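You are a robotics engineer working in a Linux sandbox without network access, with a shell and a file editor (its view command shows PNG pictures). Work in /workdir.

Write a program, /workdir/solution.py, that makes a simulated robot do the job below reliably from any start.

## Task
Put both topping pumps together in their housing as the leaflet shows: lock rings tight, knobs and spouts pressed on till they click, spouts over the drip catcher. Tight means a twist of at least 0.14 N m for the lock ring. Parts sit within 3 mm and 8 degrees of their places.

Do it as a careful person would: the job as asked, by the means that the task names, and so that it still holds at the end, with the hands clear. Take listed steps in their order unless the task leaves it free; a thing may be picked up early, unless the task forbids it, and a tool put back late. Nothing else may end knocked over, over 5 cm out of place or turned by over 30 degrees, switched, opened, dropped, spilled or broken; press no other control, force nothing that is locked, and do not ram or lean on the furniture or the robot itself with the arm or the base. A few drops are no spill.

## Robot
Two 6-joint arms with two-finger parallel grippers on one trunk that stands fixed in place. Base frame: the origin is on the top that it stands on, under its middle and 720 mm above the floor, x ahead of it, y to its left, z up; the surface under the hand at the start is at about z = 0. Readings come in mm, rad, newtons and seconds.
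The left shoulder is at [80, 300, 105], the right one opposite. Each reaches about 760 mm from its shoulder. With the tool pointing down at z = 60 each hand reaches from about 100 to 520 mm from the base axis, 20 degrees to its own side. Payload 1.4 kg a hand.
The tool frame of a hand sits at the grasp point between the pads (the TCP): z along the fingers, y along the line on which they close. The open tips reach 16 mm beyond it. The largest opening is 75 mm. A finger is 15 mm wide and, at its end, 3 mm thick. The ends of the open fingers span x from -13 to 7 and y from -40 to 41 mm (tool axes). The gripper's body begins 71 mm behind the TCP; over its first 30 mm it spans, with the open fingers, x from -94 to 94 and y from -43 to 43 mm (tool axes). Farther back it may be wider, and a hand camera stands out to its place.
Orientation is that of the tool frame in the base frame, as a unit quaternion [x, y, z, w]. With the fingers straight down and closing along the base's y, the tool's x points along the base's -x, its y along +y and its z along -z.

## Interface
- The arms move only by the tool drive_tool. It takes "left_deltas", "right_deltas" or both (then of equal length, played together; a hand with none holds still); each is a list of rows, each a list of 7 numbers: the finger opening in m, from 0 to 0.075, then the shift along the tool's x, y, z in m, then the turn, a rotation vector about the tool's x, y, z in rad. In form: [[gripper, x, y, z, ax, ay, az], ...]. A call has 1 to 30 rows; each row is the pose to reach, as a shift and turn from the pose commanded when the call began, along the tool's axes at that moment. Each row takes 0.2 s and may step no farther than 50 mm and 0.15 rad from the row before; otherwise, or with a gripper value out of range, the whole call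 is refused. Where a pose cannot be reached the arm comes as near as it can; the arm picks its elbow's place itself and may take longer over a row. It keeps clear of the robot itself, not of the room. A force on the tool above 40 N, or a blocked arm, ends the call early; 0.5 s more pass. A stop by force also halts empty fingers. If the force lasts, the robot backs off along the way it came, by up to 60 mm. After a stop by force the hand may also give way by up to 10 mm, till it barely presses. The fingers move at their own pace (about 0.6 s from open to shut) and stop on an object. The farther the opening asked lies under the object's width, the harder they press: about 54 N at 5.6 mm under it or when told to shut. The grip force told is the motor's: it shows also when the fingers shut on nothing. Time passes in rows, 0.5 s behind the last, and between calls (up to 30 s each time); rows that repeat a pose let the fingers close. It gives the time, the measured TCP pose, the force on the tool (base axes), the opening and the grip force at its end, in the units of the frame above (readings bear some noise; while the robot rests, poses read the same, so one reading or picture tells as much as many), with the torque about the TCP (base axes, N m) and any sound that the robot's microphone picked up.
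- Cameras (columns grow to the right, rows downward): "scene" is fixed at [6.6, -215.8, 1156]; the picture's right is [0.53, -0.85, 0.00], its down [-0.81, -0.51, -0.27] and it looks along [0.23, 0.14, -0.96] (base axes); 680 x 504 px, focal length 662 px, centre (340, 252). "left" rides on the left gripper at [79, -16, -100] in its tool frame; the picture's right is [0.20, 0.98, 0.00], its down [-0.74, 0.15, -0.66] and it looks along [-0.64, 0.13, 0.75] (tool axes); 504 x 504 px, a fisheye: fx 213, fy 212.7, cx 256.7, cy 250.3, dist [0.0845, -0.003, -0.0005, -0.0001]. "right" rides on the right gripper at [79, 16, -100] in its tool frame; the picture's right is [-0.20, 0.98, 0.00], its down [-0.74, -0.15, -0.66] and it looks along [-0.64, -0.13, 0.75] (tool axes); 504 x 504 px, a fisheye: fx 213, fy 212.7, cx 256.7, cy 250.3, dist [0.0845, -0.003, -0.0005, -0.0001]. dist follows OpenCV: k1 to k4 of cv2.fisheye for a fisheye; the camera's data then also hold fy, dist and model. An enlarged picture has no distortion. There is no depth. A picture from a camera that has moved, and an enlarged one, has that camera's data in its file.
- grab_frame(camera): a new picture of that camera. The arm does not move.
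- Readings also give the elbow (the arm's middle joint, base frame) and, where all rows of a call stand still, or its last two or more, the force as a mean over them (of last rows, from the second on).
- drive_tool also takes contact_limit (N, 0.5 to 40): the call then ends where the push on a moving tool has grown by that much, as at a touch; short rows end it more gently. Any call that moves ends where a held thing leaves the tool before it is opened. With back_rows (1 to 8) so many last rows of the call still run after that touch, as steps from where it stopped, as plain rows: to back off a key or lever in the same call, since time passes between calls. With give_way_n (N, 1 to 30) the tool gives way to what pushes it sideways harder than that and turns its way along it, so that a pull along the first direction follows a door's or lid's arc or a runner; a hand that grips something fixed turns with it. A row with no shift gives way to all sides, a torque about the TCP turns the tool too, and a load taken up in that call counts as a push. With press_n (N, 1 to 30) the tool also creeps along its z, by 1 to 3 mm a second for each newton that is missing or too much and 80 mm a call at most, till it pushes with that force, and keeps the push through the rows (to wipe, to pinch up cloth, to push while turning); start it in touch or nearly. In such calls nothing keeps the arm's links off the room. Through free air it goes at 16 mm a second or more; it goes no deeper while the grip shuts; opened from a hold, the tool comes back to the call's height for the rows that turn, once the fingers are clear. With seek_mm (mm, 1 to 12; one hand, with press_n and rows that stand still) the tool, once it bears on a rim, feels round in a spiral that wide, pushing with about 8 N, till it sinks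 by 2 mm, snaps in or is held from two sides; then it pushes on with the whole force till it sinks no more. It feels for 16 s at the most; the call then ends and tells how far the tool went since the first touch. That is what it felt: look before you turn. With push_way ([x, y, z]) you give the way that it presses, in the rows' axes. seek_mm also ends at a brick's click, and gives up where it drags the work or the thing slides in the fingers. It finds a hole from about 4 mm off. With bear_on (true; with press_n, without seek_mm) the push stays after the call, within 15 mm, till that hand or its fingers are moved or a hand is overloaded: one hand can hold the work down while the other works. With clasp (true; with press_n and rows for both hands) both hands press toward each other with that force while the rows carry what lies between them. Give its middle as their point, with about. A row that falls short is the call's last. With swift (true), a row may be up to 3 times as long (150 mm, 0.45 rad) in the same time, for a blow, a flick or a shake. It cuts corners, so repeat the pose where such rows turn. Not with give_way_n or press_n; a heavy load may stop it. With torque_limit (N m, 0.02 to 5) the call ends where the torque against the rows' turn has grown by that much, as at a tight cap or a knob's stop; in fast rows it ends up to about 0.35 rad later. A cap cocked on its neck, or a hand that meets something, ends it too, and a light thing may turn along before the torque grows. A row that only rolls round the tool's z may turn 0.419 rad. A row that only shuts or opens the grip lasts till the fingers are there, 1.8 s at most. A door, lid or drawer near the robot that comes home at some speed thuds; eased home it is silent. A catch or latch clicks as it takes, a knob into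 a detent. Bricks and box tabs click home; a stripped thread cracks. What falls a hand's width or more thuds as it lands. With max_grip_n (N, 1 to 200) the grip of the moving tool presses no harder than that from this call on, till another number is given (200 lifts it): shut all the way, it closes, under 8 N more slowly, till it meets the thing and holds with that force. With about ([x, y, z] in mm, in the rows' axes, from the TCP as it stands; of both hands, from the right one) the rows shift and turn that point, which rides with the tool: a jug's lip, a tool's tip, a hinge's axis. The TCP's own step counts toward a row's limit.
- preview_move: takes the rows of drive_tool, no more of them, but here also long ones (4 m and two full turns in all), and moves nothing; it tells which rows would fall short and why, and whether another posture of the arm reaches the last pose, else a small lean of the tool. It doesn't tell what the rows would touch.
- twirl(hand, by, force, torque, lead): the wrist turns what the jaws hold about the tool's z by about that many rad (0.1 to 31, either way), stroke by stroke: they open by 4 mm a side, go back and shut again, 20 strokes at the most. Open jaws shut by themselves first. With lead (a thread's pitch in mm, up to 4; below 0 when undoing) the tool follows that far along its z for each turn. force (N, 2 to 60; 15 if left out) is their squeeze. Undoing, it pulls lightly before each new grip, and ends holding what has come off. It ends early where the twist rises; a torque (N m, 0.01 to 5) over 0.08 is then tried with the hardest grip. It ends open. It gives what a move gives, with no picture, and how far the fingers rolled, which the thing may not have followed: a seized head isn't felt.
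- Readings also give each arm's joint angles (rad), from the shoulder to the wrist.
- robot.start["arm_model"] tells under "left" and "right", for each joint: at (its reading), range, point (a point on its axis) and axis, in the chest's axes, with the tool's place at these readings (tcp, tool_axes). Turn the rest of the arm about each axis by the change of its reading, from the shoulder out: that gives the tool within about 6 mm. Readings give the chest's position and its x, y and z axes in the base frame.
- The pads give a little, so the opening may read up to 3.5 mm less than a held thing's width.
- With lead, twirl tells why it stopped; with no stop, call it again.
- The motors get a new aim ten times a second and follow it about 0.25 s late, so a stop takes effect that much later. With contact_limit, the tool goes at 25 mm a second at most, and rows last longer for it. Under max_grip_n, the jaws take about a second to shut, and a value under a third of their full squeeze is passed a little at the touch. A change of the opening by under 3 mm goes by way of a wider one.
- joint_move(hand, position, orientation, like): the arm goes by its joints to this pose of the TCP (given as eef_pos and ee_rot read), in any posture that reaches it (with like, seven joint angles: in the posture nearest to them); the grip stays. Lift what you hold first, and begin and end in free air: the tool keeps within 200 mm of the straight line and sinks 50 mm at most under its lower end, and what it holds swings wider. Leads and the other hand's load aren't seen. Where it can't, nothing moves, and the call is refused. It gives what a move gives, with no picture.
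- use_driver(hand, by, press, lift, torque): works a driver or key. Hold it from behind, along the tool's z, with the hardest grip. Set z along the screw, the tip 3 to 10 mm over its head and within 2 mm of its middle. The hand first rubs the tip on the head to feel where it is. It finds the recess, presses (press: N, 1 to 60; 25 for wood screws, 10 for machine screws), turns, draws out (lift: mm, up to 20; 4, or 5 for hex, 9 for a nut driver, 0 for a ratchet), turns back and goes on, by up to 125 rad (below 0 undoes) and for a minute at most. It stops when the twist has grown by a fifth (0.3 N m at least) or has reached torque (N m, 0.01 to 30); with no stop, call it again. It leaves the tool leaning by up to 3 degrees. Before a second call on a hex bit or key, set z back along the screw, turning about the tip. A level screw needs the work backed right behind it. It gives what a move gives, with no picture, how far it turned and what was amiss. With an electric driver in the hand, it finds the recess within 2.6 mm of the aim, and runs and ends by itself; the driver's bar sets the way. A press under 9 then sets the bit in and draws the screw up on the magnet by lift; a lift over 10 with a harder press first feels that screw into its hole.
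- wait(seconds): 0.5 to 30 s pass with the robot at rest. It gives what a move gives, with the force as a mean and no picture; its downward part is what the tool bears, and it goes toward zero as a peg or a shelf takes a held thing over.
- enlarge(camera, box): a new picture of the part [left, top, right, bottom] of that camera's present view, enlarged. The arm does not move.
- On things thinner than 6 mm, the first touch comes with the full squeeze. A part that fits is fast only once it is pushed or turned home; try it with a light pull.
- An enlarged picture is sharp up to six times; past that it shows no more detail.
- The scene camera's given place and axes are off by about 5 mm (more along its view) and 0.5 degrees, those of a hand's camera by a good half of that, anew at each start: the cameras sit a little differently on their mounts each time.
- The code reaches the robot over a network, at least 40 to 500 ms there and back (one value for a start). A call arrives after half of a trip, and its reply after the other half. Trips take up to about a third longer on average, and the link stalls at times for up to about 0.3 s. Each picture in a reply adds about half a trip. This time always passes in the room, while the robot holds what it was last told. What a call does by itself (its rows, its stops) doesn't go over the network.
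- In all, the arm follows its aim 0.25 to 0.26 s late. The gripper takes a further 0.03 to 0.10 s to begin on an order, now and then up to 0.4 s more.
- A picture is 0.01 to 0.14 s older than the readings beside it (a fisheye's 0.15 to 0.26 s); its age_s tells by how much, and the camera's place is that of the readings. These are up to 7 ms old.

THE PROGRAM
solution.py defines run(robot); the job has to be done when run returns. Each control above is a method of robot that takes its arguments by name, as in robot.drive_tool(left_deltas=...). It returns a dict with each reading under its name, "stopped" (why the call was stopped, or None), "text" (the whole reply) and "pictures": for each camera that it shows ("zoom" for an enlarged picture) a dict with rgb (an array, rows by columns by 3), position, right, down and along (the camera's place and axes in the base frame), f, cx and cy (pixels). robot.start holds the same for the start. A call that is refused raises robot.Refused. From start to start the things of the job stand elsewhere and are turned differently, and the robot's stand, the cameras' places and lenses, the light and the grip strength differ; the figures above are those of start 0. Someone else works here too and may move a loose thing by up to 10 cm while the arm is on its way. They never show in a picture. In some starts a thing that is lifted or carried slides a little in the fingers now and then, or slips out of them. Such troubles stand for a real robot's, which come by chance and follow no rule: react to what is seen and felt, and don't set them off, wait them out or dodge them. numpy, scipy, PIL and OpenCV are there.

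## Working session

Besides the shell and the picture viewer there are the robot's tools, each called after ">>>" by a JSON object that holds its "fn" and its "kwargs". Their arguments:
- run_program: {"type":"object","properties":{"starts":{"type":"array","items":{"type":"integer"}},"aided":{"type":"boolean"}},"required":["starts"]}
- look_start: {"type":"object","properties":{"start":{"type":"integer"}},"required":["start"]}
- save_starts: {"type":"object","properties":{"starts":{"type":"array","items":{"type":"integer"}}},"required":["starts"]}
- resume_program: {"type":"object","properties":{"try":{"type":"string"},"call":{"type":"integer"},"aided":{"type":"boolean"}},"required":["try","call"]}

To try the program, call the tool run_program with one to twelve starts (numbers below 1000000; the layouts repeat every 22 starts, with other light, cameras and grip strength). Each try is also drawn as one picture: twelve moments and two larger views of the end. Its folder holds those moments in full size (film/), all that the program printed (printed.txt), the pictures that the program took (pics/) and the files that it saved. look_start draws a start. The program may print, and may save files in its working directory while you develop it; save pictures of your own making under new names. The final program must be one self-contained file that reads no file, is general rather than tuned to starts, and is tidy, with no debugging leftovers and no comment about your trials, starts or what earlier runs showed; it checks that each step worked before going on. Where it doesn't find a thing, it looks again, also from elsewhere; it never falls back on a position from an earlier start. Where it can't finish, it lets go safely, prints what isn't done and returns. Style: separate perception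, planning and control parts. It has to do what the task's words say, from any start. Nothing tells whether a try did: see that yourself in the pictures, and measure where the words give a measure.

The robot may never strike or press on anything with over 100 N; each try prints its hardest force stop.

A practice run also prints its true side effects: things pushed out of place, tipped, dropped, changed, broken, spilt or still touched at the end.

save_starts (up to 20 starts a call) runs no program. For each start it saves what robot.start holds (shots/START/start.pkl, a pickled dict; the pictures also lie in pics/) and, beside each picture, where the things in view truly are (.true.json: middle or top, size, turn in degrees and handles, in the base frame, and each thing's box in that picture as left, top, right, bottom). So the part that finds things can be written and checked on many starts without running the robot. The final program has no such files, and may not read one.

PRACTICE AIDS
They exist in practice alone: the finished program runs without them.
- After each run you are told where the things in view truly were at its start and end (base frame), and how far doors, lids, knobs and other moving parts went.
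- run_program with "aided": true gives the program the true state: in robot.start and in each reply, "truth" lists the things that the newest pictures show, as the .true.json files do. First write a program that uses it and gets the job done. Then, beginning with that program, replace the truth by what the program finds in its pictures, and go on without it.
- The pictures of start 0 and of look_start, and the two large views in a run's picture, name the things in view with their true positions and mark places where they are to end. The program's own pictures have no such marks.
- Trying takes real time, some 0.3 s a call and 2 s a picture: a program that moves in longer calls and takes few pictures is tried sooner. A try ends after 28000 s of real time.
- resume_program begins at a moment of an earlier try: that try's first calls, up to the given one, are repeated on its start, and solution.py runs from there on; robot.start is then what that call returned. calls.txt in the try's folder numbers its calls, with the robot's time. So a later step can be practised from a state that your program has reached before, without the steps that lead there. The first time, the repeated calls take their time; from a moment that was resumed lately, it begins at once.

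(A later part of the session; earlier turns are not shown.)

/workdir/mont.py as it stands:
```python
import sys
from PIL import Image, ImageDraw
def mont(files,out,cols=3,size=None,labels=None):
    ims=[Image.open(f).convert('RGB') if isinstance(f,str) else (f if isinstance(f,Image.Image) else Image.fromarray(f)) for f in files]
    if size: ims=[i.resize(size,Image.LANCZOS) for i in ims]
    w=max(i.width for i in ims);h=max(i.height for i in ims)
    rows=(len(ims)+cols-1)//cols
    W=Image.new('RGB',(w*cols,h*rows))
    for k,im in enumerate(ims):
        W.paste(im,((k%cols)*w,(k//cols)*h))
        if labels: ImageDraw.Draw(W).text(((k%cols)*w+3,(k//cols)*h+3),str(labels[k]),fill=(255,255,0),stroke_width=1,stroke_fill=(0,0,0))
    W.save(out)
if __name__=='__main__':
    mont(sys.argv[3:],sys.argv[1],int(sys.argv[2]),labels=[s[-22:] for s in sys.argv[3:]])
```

>>> {"fn": "run_program", "kwargs": {"starts": [0,1,3,4], "aided": true}}

```text
start 0: the program ran to its end; ended at 15 s after 11 calls; force stops 0; side effects: none; picture: runs/004_start0/film.png
truly, at the start (base frame, mm): pump housing middle [303.0, -25.0, 41.0], turned -90.0 degrees; drip catcher middle [252.0, -493.0, 10.0], turned 175.0 degrees; pump jar middle [433.0, 378.0, 55.0], turned -41.0 degrees; pump body middle [371.0, 237.0, 65.0], turned 81.0 degrees; valve ball middle [266.0, 233.0, 16.0], turned 166.0 degrees; return spring middle [464.0, 7.0, 35.0], turned 168.0 degrees; plunger middle [280.0, 187.0, 50.0], turned -2.0 degrees; pump jar middle [418.0, -366.0, 58.0], turned 95.0 degrees; pump body middle [387.0, -208.0, 65.0], turned 36.0 degrees; valve ball middle [512.0, -180.0, 8.0], turned 3.0 degrees; return spring middle [92.0, 26.0, 35.0], turned 139.0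 degrees; plunger middle [282.0, -207.0, 50.0], turned 14.0 degrees; lock ring middle [70.0, 130.0, 9.0], turned -173.0 degrees; pump knob middle [453.0, 70.0, 13.0], turned -1.0 degrees; spout middle [184.0, 233.0, 9.0], turned 167.0 degrees; lock ring middle [181.0, -359.0, 14.0], turned 76.0 degrees
truly, at the end (base frame, mm): pump housing middle [303.0, -25.0, 41.0], turned -90.0 degrees; drip catcher middle [252.0, -493.0, 10.0], turned 175.0 degrees; pump jar middle [433.0, 378.0, 55.0], turned -41.0 degrees; pump body middle [371.0, 237.0, 65.0], turned 81.0 degrees; valve ball middle [266.0, 233.0, 16.0], turned 166.0 degrees; return spring middle [464.0, 7.0, 35.0], turned 168.0 degrees; plunger middle [280.0, 187.0, 50.0], turned -2.0 degrees; pump jar middle [418.0, -366.0, 58.0], turned 95.0 degrees; pump body middle [387.0, -208.0, 65.0], turned 36.0 degrees; valve ball middle [512.0, -180.0, 8.0], turned 3.0 degrees; return spring middle [92.0, 26.0, 35.0], turned 139.0 degrees; plunger middle [282.0, -207.0, 50.0], turned 14.0 degrees; lock ring middle [70.0, 130.0, 9.0], turned -173.0 degrees; pump knob middle [453.0, 70.0, 13.0], turned -1.0 degrees; spout middle [184.0, 233.0, 9.0], turned 167.0 degrees; lock ring middle [181.0, -359.0, 14.0], turned 76.0 degrees
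-207.0, 50.0], 'size': [25.0, 25.0, 84.0], 'yaw': 14.0, 'tilt': 0, 'foot_top_z': [8.0, 92.0]}, {'name': 'lock ring', 'centre': [70.0, 130.0, 9.0], 'size': [47.0, 47.0, 18.0], 'yaw': -173.0, 'tilt': 0, 'foot_top_z': [0.0, 18.0]}, {'name': 'pump knob', 'centre': [453.0, 70.0, 13.0], 'size': [36.0, 36.0, 26.0], 'yaw': -1.0, 'tilt': 0, 'foot_top_z': [0.0, 26.0]}, {'name': 'spout', 'centre': [184.0, 233.0, 9.0], 'size': [17.0, 79.0, 55.0], 'yaw': 167.0, 'tilt': 78, 'foot_top_z': [-9.0, 27.0]}, {'name': 'lock ring', 'centre': [181.0, -359.0, 14.0], 'size': [47.0, 47.0, 18.0], 'yaw': 76.0, 'tilt': 12, 'foot_top_z': [-1.0, 28.0]}]
## enl 1.32 pics ['zoom'] truth 16 None
0.55 times; it has an f, cx and cy of its own
{'position': array([ 321.3, -280.9,  249. ]), 'right': array([ 0.203 ,  0.9792, -0.0028]), 'down': array([ 0.7504, -0.1537,  0.6428]), 'along': array([ 0.629 , -0.1326, -0.766 ]), 'f': 117.5, 'cx': 251.8, 'cy': 251.8, 'age_s': 0.165, 'rgb': (504, 504, 3)}
jm REFUSED it found no way there; nothing moved
## still 5.94 pics [] truth 16 None
time_s: 13.2
left_eef_pos: [404.5, 295.0, 154.8]
left_ee_rot: [0.002, 1.0, -0.002, 0.019]
left_ft_force: [-1.1, 0.8, -0.1]
left_mean force: [-1.35, 0.07, -0.89]
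left_ft_torque: [-0.01, -0.12, -0.01]
left_width: 75.1
left_grasp_force: 0.2
left_joint angles: [0.012, 0.44, 0.0, 1.161, 1.503, 1.567, 0.009]
left_elbow: [190.8, 298.2, 345.7]
right_eef_pos: [398.9, -297.6, 146.1]
right_ee_rot: [0.0, 1.0, 0.001, -0.009]
right_ft_force: [0.4, -0.4, 0.9]
right_mean force: [0.46, 0.25, 0.21]
right_ft_torque: [-0.01, 0.05, -0.01]
right_width: 0.4
right_grasp_force: 40.6
right_joint angles: [0.005, 0.466, 0.0, 1.166, 1.527, 1.569, 0.005]
right_elbow: [200.4, -296.7, 342.2]
right joints allow a turn about the tool's z of: [2.094, -2.094]
chest position: [0.2, -0.0, 105.1]
chest axes: [[1.0, 0.0, 0.0], [0.0, 1.0, 0.0], [0.0, 0.0, 1.0]]
## grab 2.22 pics ['right'] truth 16 None
taken
## enl 1.45 pics ['zoom'] truth 16 None
3.96 times; it has an f, cx and cy of its own
{'position': array([ 321.2, -280.8,  247.9]), 'right': array([ 0.2027,  0.9793, -0.0027]), 'down': array([ 0.7504, -0.1535,  0.643 ]), 'along': array([ 0.6291, -0.1324, -0.7659]), 'f': 844.2, 'cx': 237.5, 'cy': 339.8, 'age_s': 0.168, 'rgb': (504, 504, 3)}
## prev 0.71 pics [] truth 16 None
right hand would fall short: row 1 (row 1: joint 4 at its end (1 is at the shoulder); short by 299.0 mm and 0.0 rad; no clear posture reaches the last pose from here)
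1797944658.244131

start 1: the program ran to its end; ended at 10 s after 11 calls; force stops 0; side effects: none; picture: runs/004_start1/film.png
truly, at the start (base frame, mm): pump housing middle [303.0, -125.0, 41.0], turned -90.0 degrees; drip catcher middle [468.0, -621.0, 10.0], turned -173.0 degrees; pump jar middle [470.0, 224.0, 58.0], turned -178.0 degrees; pump body middle [462.0, 37.0, 65.0], turned -178.0 degrees; return spring middle [88.0, -77.0, 35.0], turned 133.0 degrees; plunger middle [242.0, 108.0, 50.0], turned -53.0 degrees; pump jar middle [441.0, -455.0, 58.0], turned 70.0 degrees; pump body middle [410.0, -321.0, 65.0], turned -90.0 degrees; valve ball middle [132.0, -314.0, 8.0], turned 138.0 degrees; return spring middle [355.0, -540.0, 35.0], turned 62.0 degrees; plunger middle [70.0, -414.0, 42.0], turned -163.0 degrees; lock ring middle [140.0, 92.0, 9.0], turned 141.0 degrees; pump knob middle [317.0, 206.0, 22.0], turned 86.0 degrees; spout middle [302.0, 314.0, 8.0], turned 49.0 degrees; lock ring middle [179.0, -555.0, 9.0], turned -129.0 degrees; pump knob middle [42.0, -168.0, 13.0], turned -136.0 degrees
truly, at the end (base frame, mm): pump housing middle [303.0, -125.0, 41.0], turned -90.0 degrees; drip catcher middle [468.0, -621.0, 10.0], turned -173.0 degrees; pump jar middle [470.0, 224.0, 58.0], turned -178.0 degrees; pump body middle [462.0, 37.0, 65.0], turned -178.0 degrees; return spring middle [88.0, -77.0, 35.0], turned 133.0 degrees; plunger middle [242.0, 108.0, 50.0], turned -53.0 degrees; pump jar middle [441.0, -455.0, 58.0], turned 70.0 degrees; pump body middle [410.0, -321.0, 65.0], turned -90.0 degrees; valve ball middle [132.0, -314.0, 8.0], turned 138.0 degrees; return spring middle [355.0, -540.0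, 35.0], turned 62.0 degrees; plunger middle [70.0, -414.0, 42.0], turned -163.0 degrees; lock ring middle [140.0, 92.0, 9.0], turned 141.0 degrees; pump knob middle [317.0, 206.0, 22.0], turned 86.0 degrees; spout middle [302.0, 314.0, 8.0], turned 49.0 degrees; lock ring middle [179.0, -555.0, 9.0], turned -129.0 degrees; pump knob middle [42.0, -168.0, 13.0], turned -136.0 degrees
40.0, 92.0, 9.0], 'size': [47.0, 47.0, 18.0], 'yaw': 141.0, 'tilt': 0, 'foot_top_z': [0.0, 18.0]}, {'name': 'pump knob', 'centre': [317.0, 206.0, 22.0], 'size': [36.0, 36.0, 26.0], 'yaw': 86.0, 'tilt': 4, 'foot_top_z': [7.0, 36.0]}, {'name': 'spout', 'centre': [302.0, 314.0, 8.0], 'size': [17.0, 79.0, 55.0], 'yaw': 49.0, 'tilt': 96, 'foot_top_z': [-3.0, 19.0]}, {'name': 'lock ring', 'centre': [179.0, -555.0, 9.0], 'size': [47.0, 47.0, 18.0], 'yaw': -129.0, 'tilt': 0, 'foot_top_z': [0.0, 18.0]}, {'name': 'pump knob', 'centre': [42.0, -168.0, 13.0], 'size': [36.0, 36.0, 26.0], 'yaw': -136.0, 'tilt': 0, 'foot_top_z': [0.0, 26.0]}]
## enl 0.84 pics ['zoom'] truth 16 None
0.55 times; it has an f, cx and cy of its own
{'position': array([ 318. , -283.4,  251. ]), 'right': array([ 0.2078,  0.978 , -0.0182]), 'down': array([ 0.7469, -0.1466,  0.6487]), 'along': array([ 0.6317, -0.1484, -0.7608]), 'f': 117.5, 'cx': 251.8, 'cy': 251.8, 'age_s': 0.236, 'rgb': (504, 504, 3)}
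jm REFUSED it found no way there; nothing moved
## still 6.08 pics [] truth 16 None
time_s: 9.8
left_eef_pos: [396.1, 296.6, 147.2]
left_ee_rot: [0.0, 1.0, -0.002, -0.011]
left_ft_force: [0.3, -0.5, 0.3]
left_mean force: [0.22, -0.03, 0.33]
left_ft_torque: [0.0, 0.02, 0.0]
left_width: 75.1
left_grasp_force: 0.1
left_joint angles: [0.007, 0.461, 0.0, 1.171, 1.532, 1.567, 0.007]
left_elbow: [198.3, 298.8, 344.9]
right_eef_pos: [395.3, -301.6, 149.1]
right_ee_rot: [0.003, 1.0, -0.007, -0.007]
right_ft_force: [-0.1, -0.5, 1.1]
right_mean force: [0.85, -0.14, 0.48]
right_ft_torque: [-0.04, -0.03, 0.01]
right_width: 0.4
right_grasp_force: 41.3
right_joint angles: [0.002, 0.45, 0.0, 1.178, 1.527, 1.585, 0.007]
right_elbow: [197.8, -301.5, 344.1]
right joints allow a turn about the tool's z of: [2.094, -2.094]
chest position: [0.1, 0.1, 105.1]
chest axes: [[1.0, 0.0, 0.0], [0.0, 1.0, 0.0], [0.0, 0.0, 1.0]]
## grab 1.15 pics ['right'] truth 16 None
taken
## enl 0.81 pics ['zoom'] truth 16 None
3.96 times; it has an f, cx and cy of its own
{'position': array([ 317.8, -282.8,  250.1]), 'right': array([ 0.2075,  0.978 , -0.0186]), 'down': array([ 0.7477, -0.1463,  0.6478]), 'along': array([ 0.6308, -0.1483, -0.7616]), 'f': 844.2, 'cx': 237.5, 'cy': 339.8, 'age_s': 0.245, 'rgb': (504, 504, 3)}
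## prev 0.2 pics [] truth 16 None
right hand would fall short: row 1 (row 1: joint 4 at its end (1 is at the shoulder); short by 299.0 mm and 0.0 rad; no clear posture reaches the last pose from here)
1797944654.6612182

start 3: the program ran to its end; ended at 13 s after 11 calls; force stops 0; side effects: none; picture: runs/004_start3/film.png
truly, at the start (base frame, mm): pump housing middle [253.0, -175.0, 41.0], turned -90.0 degrees; drip catcher middle [185.0, -627.0, 10.0], turned -44.0 degrees; pump jar middle [316.0, 143.0, 58.0], turned 94.0 degrees; pump body middle [363.0, 22.0, 65.0], turned -90.0 degrees; valve ball middle [311.0, 241.0, 8.0], turned 100.0 degrees; return spring middle [115.0, -58.0, 35.0], turned 83.0 degrees; plunger middle [396.0, -157.0, 42.0], turned -41.0 degrees; pump jar middle [363.0, -472.0, 58.0], turned -90.0 degrees; pump body middle [363.0, -372.0, 65.0], turned -90.0 degrees; valve ball middle [375.0, -558.0, 8.0], turned 83.0 degrees; return spring middle [403.0, -619.0, 35.0], turned 121.0 degrees; plunger middle [250.0, -365.0, 50.0], turned -146.0 degrees; lock ring middle [403.0, -62.0, 13.0], turned -19.0 degrees; pump knob middle [213.0, -38.0, 21.0], turned 10.0 degrees; spout middle [161.0, 179.0, 11.0], turned -53.0 degrees; lock ring middle [-13.0, -153.0, 9.0], turned 86.0 degrees
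truly, at the end (base frame, mm): pump housing middle [253.0, -175.0, 41.0], turned -90.0 degrees; drip catcher middle [185.0, -627.0, 10.0], turned -44.0 degrees; pump jar middle [316.0, 143.0, 58.0], turned 94.0 degrees; pump body middle [363.0, 22.0, 65.0], turned -90.0 degrees; valve ball middle [311.0, 241.0, 8.0], turned 100.0 degrees; return spring middle [115.0, -58.0, 35.0], turned 83.0 degrees; plunger middle [396.0, -157.0, 42.0], turned -41.0 degrees; pump jar middle [363.0, -472.0, 58.0], turned -90.0 degrees; pump body middle [363.0, -372.0, 65.0], turned -90.0 degrees; valve ball middle [375.0, -558.0, 8.0], turned 83.0 degrees; return spring middle [403.0, -619.0, 35.0], turned 121.0 degrees; plunger middle [250.0, -365.0, 50.0], turned -146.0 degrees; lock ring middle [403.0, -62.0, 13.0], turned -19.0 degrees; pump knob middle [213.0, -38.0, 21.0], turned 10.0 degrees; spout middle [161.0, 179.0, 11.0], turned -53.0 degrees; lock ring middle [-13.0, -153.0, 9.0], turned 86.0 degrees
'size': [25.0, 25.0, 84.0], 'yaw': -146.0, 'tilt': 0, 'foot_top_z': [8.0, 92.0]}, {'name': 'lock ring', 'centre': [403.0, -62.0, 13.0], 'size': [47.0, 47.0, 18.0], 'yaw': -19.0, 'tilt': 11, 'foot_top_z': [-1.0, 27.0]}, {'name': 'pump knob', 'centre': [213.0, -38.0, 21.0], 'size': [36.0, 36.0, 26.0], 'yaw': 10.0, 'tilt': 0, 'foot_top_z': [8.0, 34.0]}, {'name': 'spout', 'centre': [161.0, 179.0, 11.0], 'size': [17.0, 79.0, 55.0], 'yaw': -53.0, 'tilt': 98, 'foot_top_z': [-5.0, 27.0]}, {'name': 'lock ring', 'centre': [-13.0, -153.0, 9.0], 'size': [47.0, 47.0, 18.0], 'yaw': 86.0, 'tilt': 0, 'foot_top_z': [0.0, 18.0]}]
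## enl 1.06 pics ['zoom'] truth 16 None
0.55 times; it has an f, cx and cy of its own
{'position': array([ 321.2, -280.3,  248.3]), 'right': array([0.1998, 0.9799, 0.    ]), 'down': array([ 0.7537, -0.1537,  0.639 ]), 'along': array([ 0.6261, -0.1277, -0.7692]), 'f': 117.5, 'cx': 251.8, 'cy': 251.8, 'age_s': 0.182, 'rgb': (504, 504, 3)}
jm REFUSED it found no way there; nothing moved
## still 4.96 pics [] truth 16 None
time_s: 11.5
left_eef_pos: [398.0, 297.0, 144.1]
left_ee_rot: [0.001, 1.0, -0.002, -0.009]
left_ft_force: [-0.8, 0.8, -0.8]
left_mean force: [-1.24, -0.04, -0.61]
left_ft_torque: [0.0, -0.04, 0.03]
left_width: 75.0
left_grasp_force: 0.1
left_joint angles: [0.007, 0.461, 0.0, 1.182, 1.517, 1.567, 0.005]
left_elbow: [198.2, 299.1, 340.4]
right_eef_pos: [397.7, -297.0, 145.2]
right_ee_rot: [-0.002, 1.0, 0.003, -0.014]
right_ft_force: [-0.9, 0.1, -0.5]
right_mean force: [-1.17, 0.09, -0.65]
right_ft_torque: [-0.04, 0.01, 0.0]
right_width: 0.0
right_grasp_force: 39.9
right_joint angles: [0.007, 0.471, 0.0, 1.164, 1.534, 1.566, 0.003]
right_elbow: [201.4, -301.5, 338.3]
right joints allow a turn about the tool's z of: [2.094, -2.094]
chest position: [-0.1, 0.1, 105.0]
chest axes: [[1.0, 0.0, 0.0], [0.0, 1.0, 0.0], [0.0, 0.0, 1.0]]
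## grab 1.43 pics ['right'] truth 16 None
taken
## enl 1.27 pics ['zoom'] truth 16 None
3.96 times; it has an f, cx and cy of its own
{'position': array([ 321.1, -280.5,  247.7]), 'right': array([ 1.985e-01,  9.801e-01, -2.000e-04]), 'down': array([ 0.757 , -0.1531,  0.6352]), 'along': array([ 0.6226, -0.1262, -0.7723]), 'f': 844.2, 'cx': 237.5, 'cy': 339.8, 'age_s': 0.183, 'rgb': (504, 504, 3)}
## prev 0.51 pics [] truth 16 None
right hand would fall short: row 1 (row 1: joint 4 at its end (1 is at the shoulder); short by 299.0 mm and 0.0 rad; no clear posture reaches the last pose from here)
1797944655.8939345

start 4: the program ran to its end; ended at 11 s after 11 calls; force stops 0; side effects: none; picture: runs/004_start4/film.png
truly, at the start (base frame, mm): pump housing middle [325.0, -212.0, 41.0], turned -94.0 degrees; drip catcher middle [364.0, -765.0, 10.0], turned -175.0 degrees; pump jar middle [384.0, 79.0, 58.0], turned -142.0 degrees; pump body middle [413.0, -28.0, 65.0], turned -90.0 degrees; return spring middle [350.0, 169.0, 35.0], turned 3.0 degrees; plunger middle [84.0, -48.0, 42.0], turned -152.0 degrees; pump jar middle [583.0, -566.0, 50.0], turned 160.0 degrees; pump body middle [413.0, -422.0, 65.0], turned -90.0 degrees; valve ball middle [66.0, -161.0, 8.0], turned -164.0 degrees; return spring middle [242.0, -398.0, 43.0], turned -52.0 degrees; plunger middle [374.0, -485.0, 50.0], turned 14.0 degrees; lock ring middle [90.0, 54.0, 9.0], turned 173.0 degrees; pump knob middle [402.0, 176.0, 13.0], turned 170.0 degrees; spout middle [200.0, 76.0, 17.0], turned 0.0 degrees; lock ring middle [375.0, -665.0, 9.0], turned 114.0 degrees; pump knob middle [475.0, -342.0, 13.0], turned -96.0 degrees
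truly, at the end (base frame, mm): pump housing middle [325.0, -212.0, 41.0], turned -94.0 degrees; drip catcher middle [364.0, -765.0, 10.0], turned -175.0 degrees; pump jar middle [384.0, 79.0, 58.0], turned -142.0 degrees; pump body middle [413.0, -28.0, 65.0], turned -90.0 degrees; return spring middle [350.0, 169.0, 35.0], turned 3.0 degrees; plunger middle [84.0, -48.0, 42.0], turned -152.0 degrees; pump jar middle [583.0, -566.0, 50.0], turned 160.0 degrees; pump body middle [413.0, -422.0, 65.0], turned -90.0 degrees; valve ball middle [66.0, -161.0, 8.0], turned -164.0 degrees; return spring middle [242.0, -398.0, 43.0], turned -52.0 degrees; plunger middle [374.0, -485.0, 50.0], turned 14.0 degrees; lock ring middle [90.0, 54.0, 9.0], turned 173.0 degrees; pump knob middle [402.0, 176.0, 13.0], turned 170.0 degrees; spout middle [200.0, 76.0, 17.0], turned 0.0 degrees; lock ring middle [375.0, -665.0, 9.0], turned 114.0 degrees; pump knob middle [475.0, -342.0, 13.0], turned -96.0 degrees
0, 9.0], 'size': [47.0, 47.0, 18.0], 'yaw': 173.0, 'tilt': 0, 'foot_top_z': [0.0, 18.0]}, {'name': 'pump knob', 'centre': [402.0, 176.0, 13.0], 'size': [36.0, 36.0, 26.0], 'yaw': 170.0, 'tilt': 0, 'foot_top_z': [0.0, 26.0]}, {'name': 'spout', 'centre': [200.0, 76.0, 17.0], 'size': [17.0, 79.0, 55.0], 'yaw': 0.0, 'tilt': 126, 'foot_top_z': [-6.0, 40.0]}, {'name': 'lock ring', 'centre': [375.0, -665.0, 9.0], 'size': [47.0, 47.0, 18.0], 'yaw': 114.0, 'tilt': 0, 'foot_top_z': [0.0, 18.0]}, {'name': 'pump knob', 'centre': [475.0, -342.0, 13.0], 'size': [36.0, 36.0, 26.0], 'yaw': -96.0, 'tilt': 0, 'foot_top_z': [0.0, 26.0]}]
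## enl 0.85 pics ['zoom'] truth 16 None
0.55 times; it has an f, cx and cy of its own
{'position': array([ 111.3, -611.9,  261.8]), 'right': array([ 0.207 ,  0.9773, -0.0442]), 'down': array([ 0.7298, -0.1242,  0.6723]), 'along': array([ 0.6515, -0.1714, -0.739 ]), 'f': 117.5, 'cx': 251.8, 'cy': 251.8, 'age_s': 0.185, 'rgb': (504, 504, 3)}
jm REFUSED it found no way there; nothing moved
## still 4.88 pics [] truth 16 None
time_s: 10.4
left_eef_pos: [404.5, 297.6, 148.4]
left_ee_rot: [0.0, 1.0, -0.002, 0.006]
left_ft_force: [-0.9, 0.7, -0.2]
left_mean force: [-1.44, -0.02, -0.75]
left_ft_torque: [-0.01, -0.08, 0.05]
left_width: 75.1
left_grasp_force: 0.0
left_joint angles: [0.005, 0.464, 0.0, 1.155, 1.511, 1.567, 0.005]
left_elbow: [198.9, 297.1, 338.3]
right_eef_pos: [191.8, -633.5, 163.6]
right_ee_rot: [0.003, 1.0, -0.024, 0.006]
right_ft_force: [-0.3, 0.4, 0.3]
right_mean force: [-0.32, 0.28, -0.67]
right_ft_torque: [-0.12, -0.03, 0.01]
right_width: 0.1
right_grasp_force: 45.1
right_joint angles: [-1.08, 0.386, 0.0, 1.208, 1.499, 1.583, -1.077]
right_elbow: [115.9, -405.1, 349.8]
right joints allow a turn about the tool's z of: [0.175, -0.873]
chest position: [-0.0, 0.1, 105.1]
chest axes: [[1.0, 0.0, 0.0], [0.0, 1.0, 0.0], [0.0, 0.0, 1.0]]
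## grab 1.2 pics ['right'] truth 16 None
taken
## enl 0.84 pics ['zoom'] truth 16 None
3.96 times; it has an f, cx and cy of its own
{'position': array([ 111.5, -611.5,  262.1]), 'right': array([ 0.209 ,  0.9768, -0.0457]), 'down': array([ 0.7297, -0.1247,  0.6723]), 'along': array([ 0.651 , -0.1739, -0.7389]), 'f': 844.2, 'cx': 237.5, 'cy': 339.8, 'age_s': 0.167, 'rgb': (504, 504, 3)}
## prev 0.29 pics [] truth 16 None
right hand would fall short: row 1 (row 1: joint 4 at its end (1 is at the shoulder); short by 299.0 mm and 0.0 rad; no clear posture reaches the last pose from here)
1797944654.1859162
```

```bash
cd /workdir; ls runs; for d in runs/*; do head -1 $d/printed.txt | cut -c1-30; tail -1 $d/printed.txt; done; grep -v '^left_\|^chest' runs/*_start0/printed.txt | cut -c1-900
```

```text
003_start9
004_start0
004_start1
004_start3
004_start4
dict_keys(['stopped', 'text', 
3.13.15 (main, Aug  5 2026, 12:25:43) [GCC 15.3.0] 2
1797944639.0674527
1797944658.244131
1797944640.1214895
1797944654.6612182
1797944640.0634816
1797944655.8939345
1797944640.4678442
1797944654.1859162
1797944639.0674527
## up 1.22 pics [] truth 16 None
time_s: 0.9
right_eef_pos: [398.7, -297.5, 147.3]
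right_ee_rot: [0.0, 1.0, 0.001, -0.009]
right_ft_force: [-2.2, -0.3, -0.9]
right_ft_torque: [0.01, -0.01, -0.03]
right_width: 74.9
right_grasp_force: 0.0
right_joint angles: [0.005, 0.468, 0.0, 1.159, 1.532, 1.569, 0.007]
right_elbow: [200.4, -296.7, 342.2]
right hand out of reach, approached as far as the arm can: row 1 (row 1: joint 4 at its end (1 is at the shoulder); short by 10.0 mm and 0.0 rad)
left joints allow a turn about the tool's z of: [2.094, -2.094]
right joints allow a turn about the tool's z of: [2.094, -2.094]
## wait 1.62 pics [] truth 16 None
time_s: 2.8
right_eef_pos: [398.7, -297.5, 147.3]
right_ee_rot: [0.0, 1.0, 0.001, -0.009]
right_ft_force: [-2.4, 0.0, 0.2]
right_mean force: [-1.37, -0.05, -0.57]
right_ft_torque: [0.02, -0.03, -0.01]
right_width: 74.9
right_grasp_force: 0.0
right_joint angles: [0.005, 0.468, 0.0, 1.159, 1.532, 1.569, 0.007]
right_elbow: [200.4, -296.7, 342.2]
## grab 1.65 pics ['right'] truth 16 None
taken
[{'name': 'pump housing', 'centre': [303.0, -25.0, 41.0], 'size': [200.0, 198.0, 82.0], 'yaw': -90.0, 'tilt': 0, 'foot_top_z': [0.0, 82.0]}, {'name': 'drip catcher', 'centre': [252.0, -493.0, 10.0], 'size': [180.0, 52.0, 19.0], 'yaw': 175.0, 'tilt': 0, 'foot_top_z': [0.0, 19.0]}, {'name': 'pump jar', 'centre': [433.0, 378.0, 55.0], 'size': [58.0, 110.0, 100.0], 'yaw': -41.0, 'tilt': 5, 'foot_top_z': [0.0, 110.0]}, {'name': 'pump body', 'centre': [371.0, 237.0, 65.0], 'size': [62.0, 114.0, 114.0], 'yaw': 81.0, 'tilt': 0, 'foot_top_z': [8.0, 122.0]}, {'name': 'valve ball', 'centre': [266.0, 233.0, 16.0], 'size': [16.0, 16.0, 16.0], 'yaw': 166.0, 'tilt': 0, 'foot_top_z': [8.0, 24.0]}, {'name': 'return spring', 'centre': [464.0, 7.0, 35.0], 'size': [24.0, 23.0, 70.0], 'yaw': 168.0, 'tilt': 0, 'foot_top_z': [0.0, 70.0]}, {'name': 'plunger',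 'centre': [280.0, 187.0, 50.0], 'size': [25.0, 25.0,
## grab 1.03 pics ['scene'] truth 16 None
taken
## enl 1.53 pics ['zoom'] truth 16 None
1.96 times; it has an f, cx and cy of its own
{'position': array([ 321.3, -280.9,  249. ]), 'right': array([ 0.203 ,  0.9792, -0.0028]), 'down': array([ 0.7504, -0.1537,  0.6429]), 'along': array([ 0.629 , -0.1326, -0.766 ]), 'f': 416.9, 'cx': 271.3, 'cy': 437.6, 'age_s': 0.176, 'rgb': (504, 504, 3)}
[{'name': 'pump housing', 'centre': [303.0, -25.0, 41.0], 'size': [200.0, 198.0, 82.0], 'yaw': -90.0, 'tilt': 0, 'foot_top_z': [0.0, 82.0]}, {'name': 'drip catcher', 'centre': [252.0, -493.0, 10.0], 'size': [180.0, 52.0, 19.0], 'yaw': 175.0, 'tilt': 0, 'foot_top_z': [0.0, 19.0]}, {'name': 'pump jar', 'centre': [433.0, 378.0, 55.0], 'size': [58.0, 110.0, 100.0], 'yaw': -41.0, 'tilt': 5, 'foot_top_z': [0.0, 110.0]}, {'name': 'pump body', 'centre': [371.0, 237.0, 65.0], 'size': [62.0, 114.0, 114.0], 'yaw': 81.0, 'tilt': 0, 'foot_top_z': [8.0, 122.0]}, {'name': 'valve ball', 'centre': [266.0, 233.0, 16.0], 'size': [16.0, 16.0, 16.0], 'yaw': 166.0, 'tilt': 0, 'foot_top_z': [8.0, 24.0]}, {'name': 'return spring', 'centre': [464.0, 7.0, 35.0], 'size': [24.0, 23.0, 70.0], 'yaw': 168.0, 'tilt': 0, 'foot_top_z': [0.0, 70.0]}, {'name': 'plunger', 'centre': [280.0, 187.0, 50.0], 'size': [25.0, 25.0,
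## enl 1.32 pics ['zoom'] truth 16 None
0.55 times; it has an f, cx and cy of its own
{'position': array([ 321.3, -280.9,  249. ]), 'right': array([ 0.203 ,  0.9792, -0.0028]), 'down': array([ 0.7504, -0.1537,  0.6428]), 'along': array([ 0.629 , -0.1326, -0.766 ]), 'f': 117.5, 'cx': 251.8, 'cy': 251.8, 'age_s': 0.165, 'rgb': (504, 504, 3)}
jm REFUSED it found no way there; nothing moved
## still 5.94 pics [] truth 16 None
time_s: 13.2
right_eef_pos: [398.9, -297.6, 146.1]
right_ee_rot: [0.0, 1.0, 0.001, -0.009]
right_ft_force: [0.4, -0.4, 0.9]
right_mean force: [0.46, 0.25, 0.21]
right_ft_torque: [-0.01, 0.05, -0.01]
right_width: 0.4
right_grasp_force: 40.6
right_joint angles: [0.005, 0.466, 0.0, 1.166, 1.527, 1.569, 0.005]
right_elbow: [200.4, -296.7, 342.2]
right joints allow a turn about the tool's z of: [2.094, -2.094]
## grab 2.22 pics ['right'] truth 16 None
taken
## enl 1.45 pics ['zoom'] truth 16 None
3.96 times; it has an f, cx and cy of its own
{'position': array([ 321.2, -280.8,  247.9]), 'right': array([ 0.2027,  0.9793, -0.0027]), 'down': array([ 0.7504, -0.1535,  0.643 ]), 'along': array([ 0.6291, -0.1324, -0.7659]), 'f': 844.2, 'cx': 237.5, 'cy': 339.8, 'age_s': 0.168, 'rgb': (504, 504, 3)}
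## prev 0.71 pics [] truth 16 None
right hand would fall short: row 1 (row 1: joint 4 at its end (1 is at the shoulder); short by 299.0 mm and 0.0 rad; no clear posture reaches the last pose from here)
1797944658.244131
```

```bash
cd /workdir; ls runs/004_start0/pics/*.png; python3 mont.py /tmp/m.png 3 runs/004_start0/pics/00[1-9]_right.png runs/004_start0/pics/0*_zoom.png runs/004_start1/pics/$(ls runs/004_start1/pics | grep zoom.png | tail -1)
```

```text
runs/004_start0/pics/000_left.png
runs/004_start0/pics/000_right.png
runs/004_start0/pics/000_scene.png
runs/004_start0/pics/003_right.png
runs/004_start0/pics/004_scene.png
runs/004_start0/pics/005_zoom.png
runs/004_start0/pics/006_zoom.png
runs/004_start0/pics/010_right.png
runs/004_start0/pics/011_zoom.png
```

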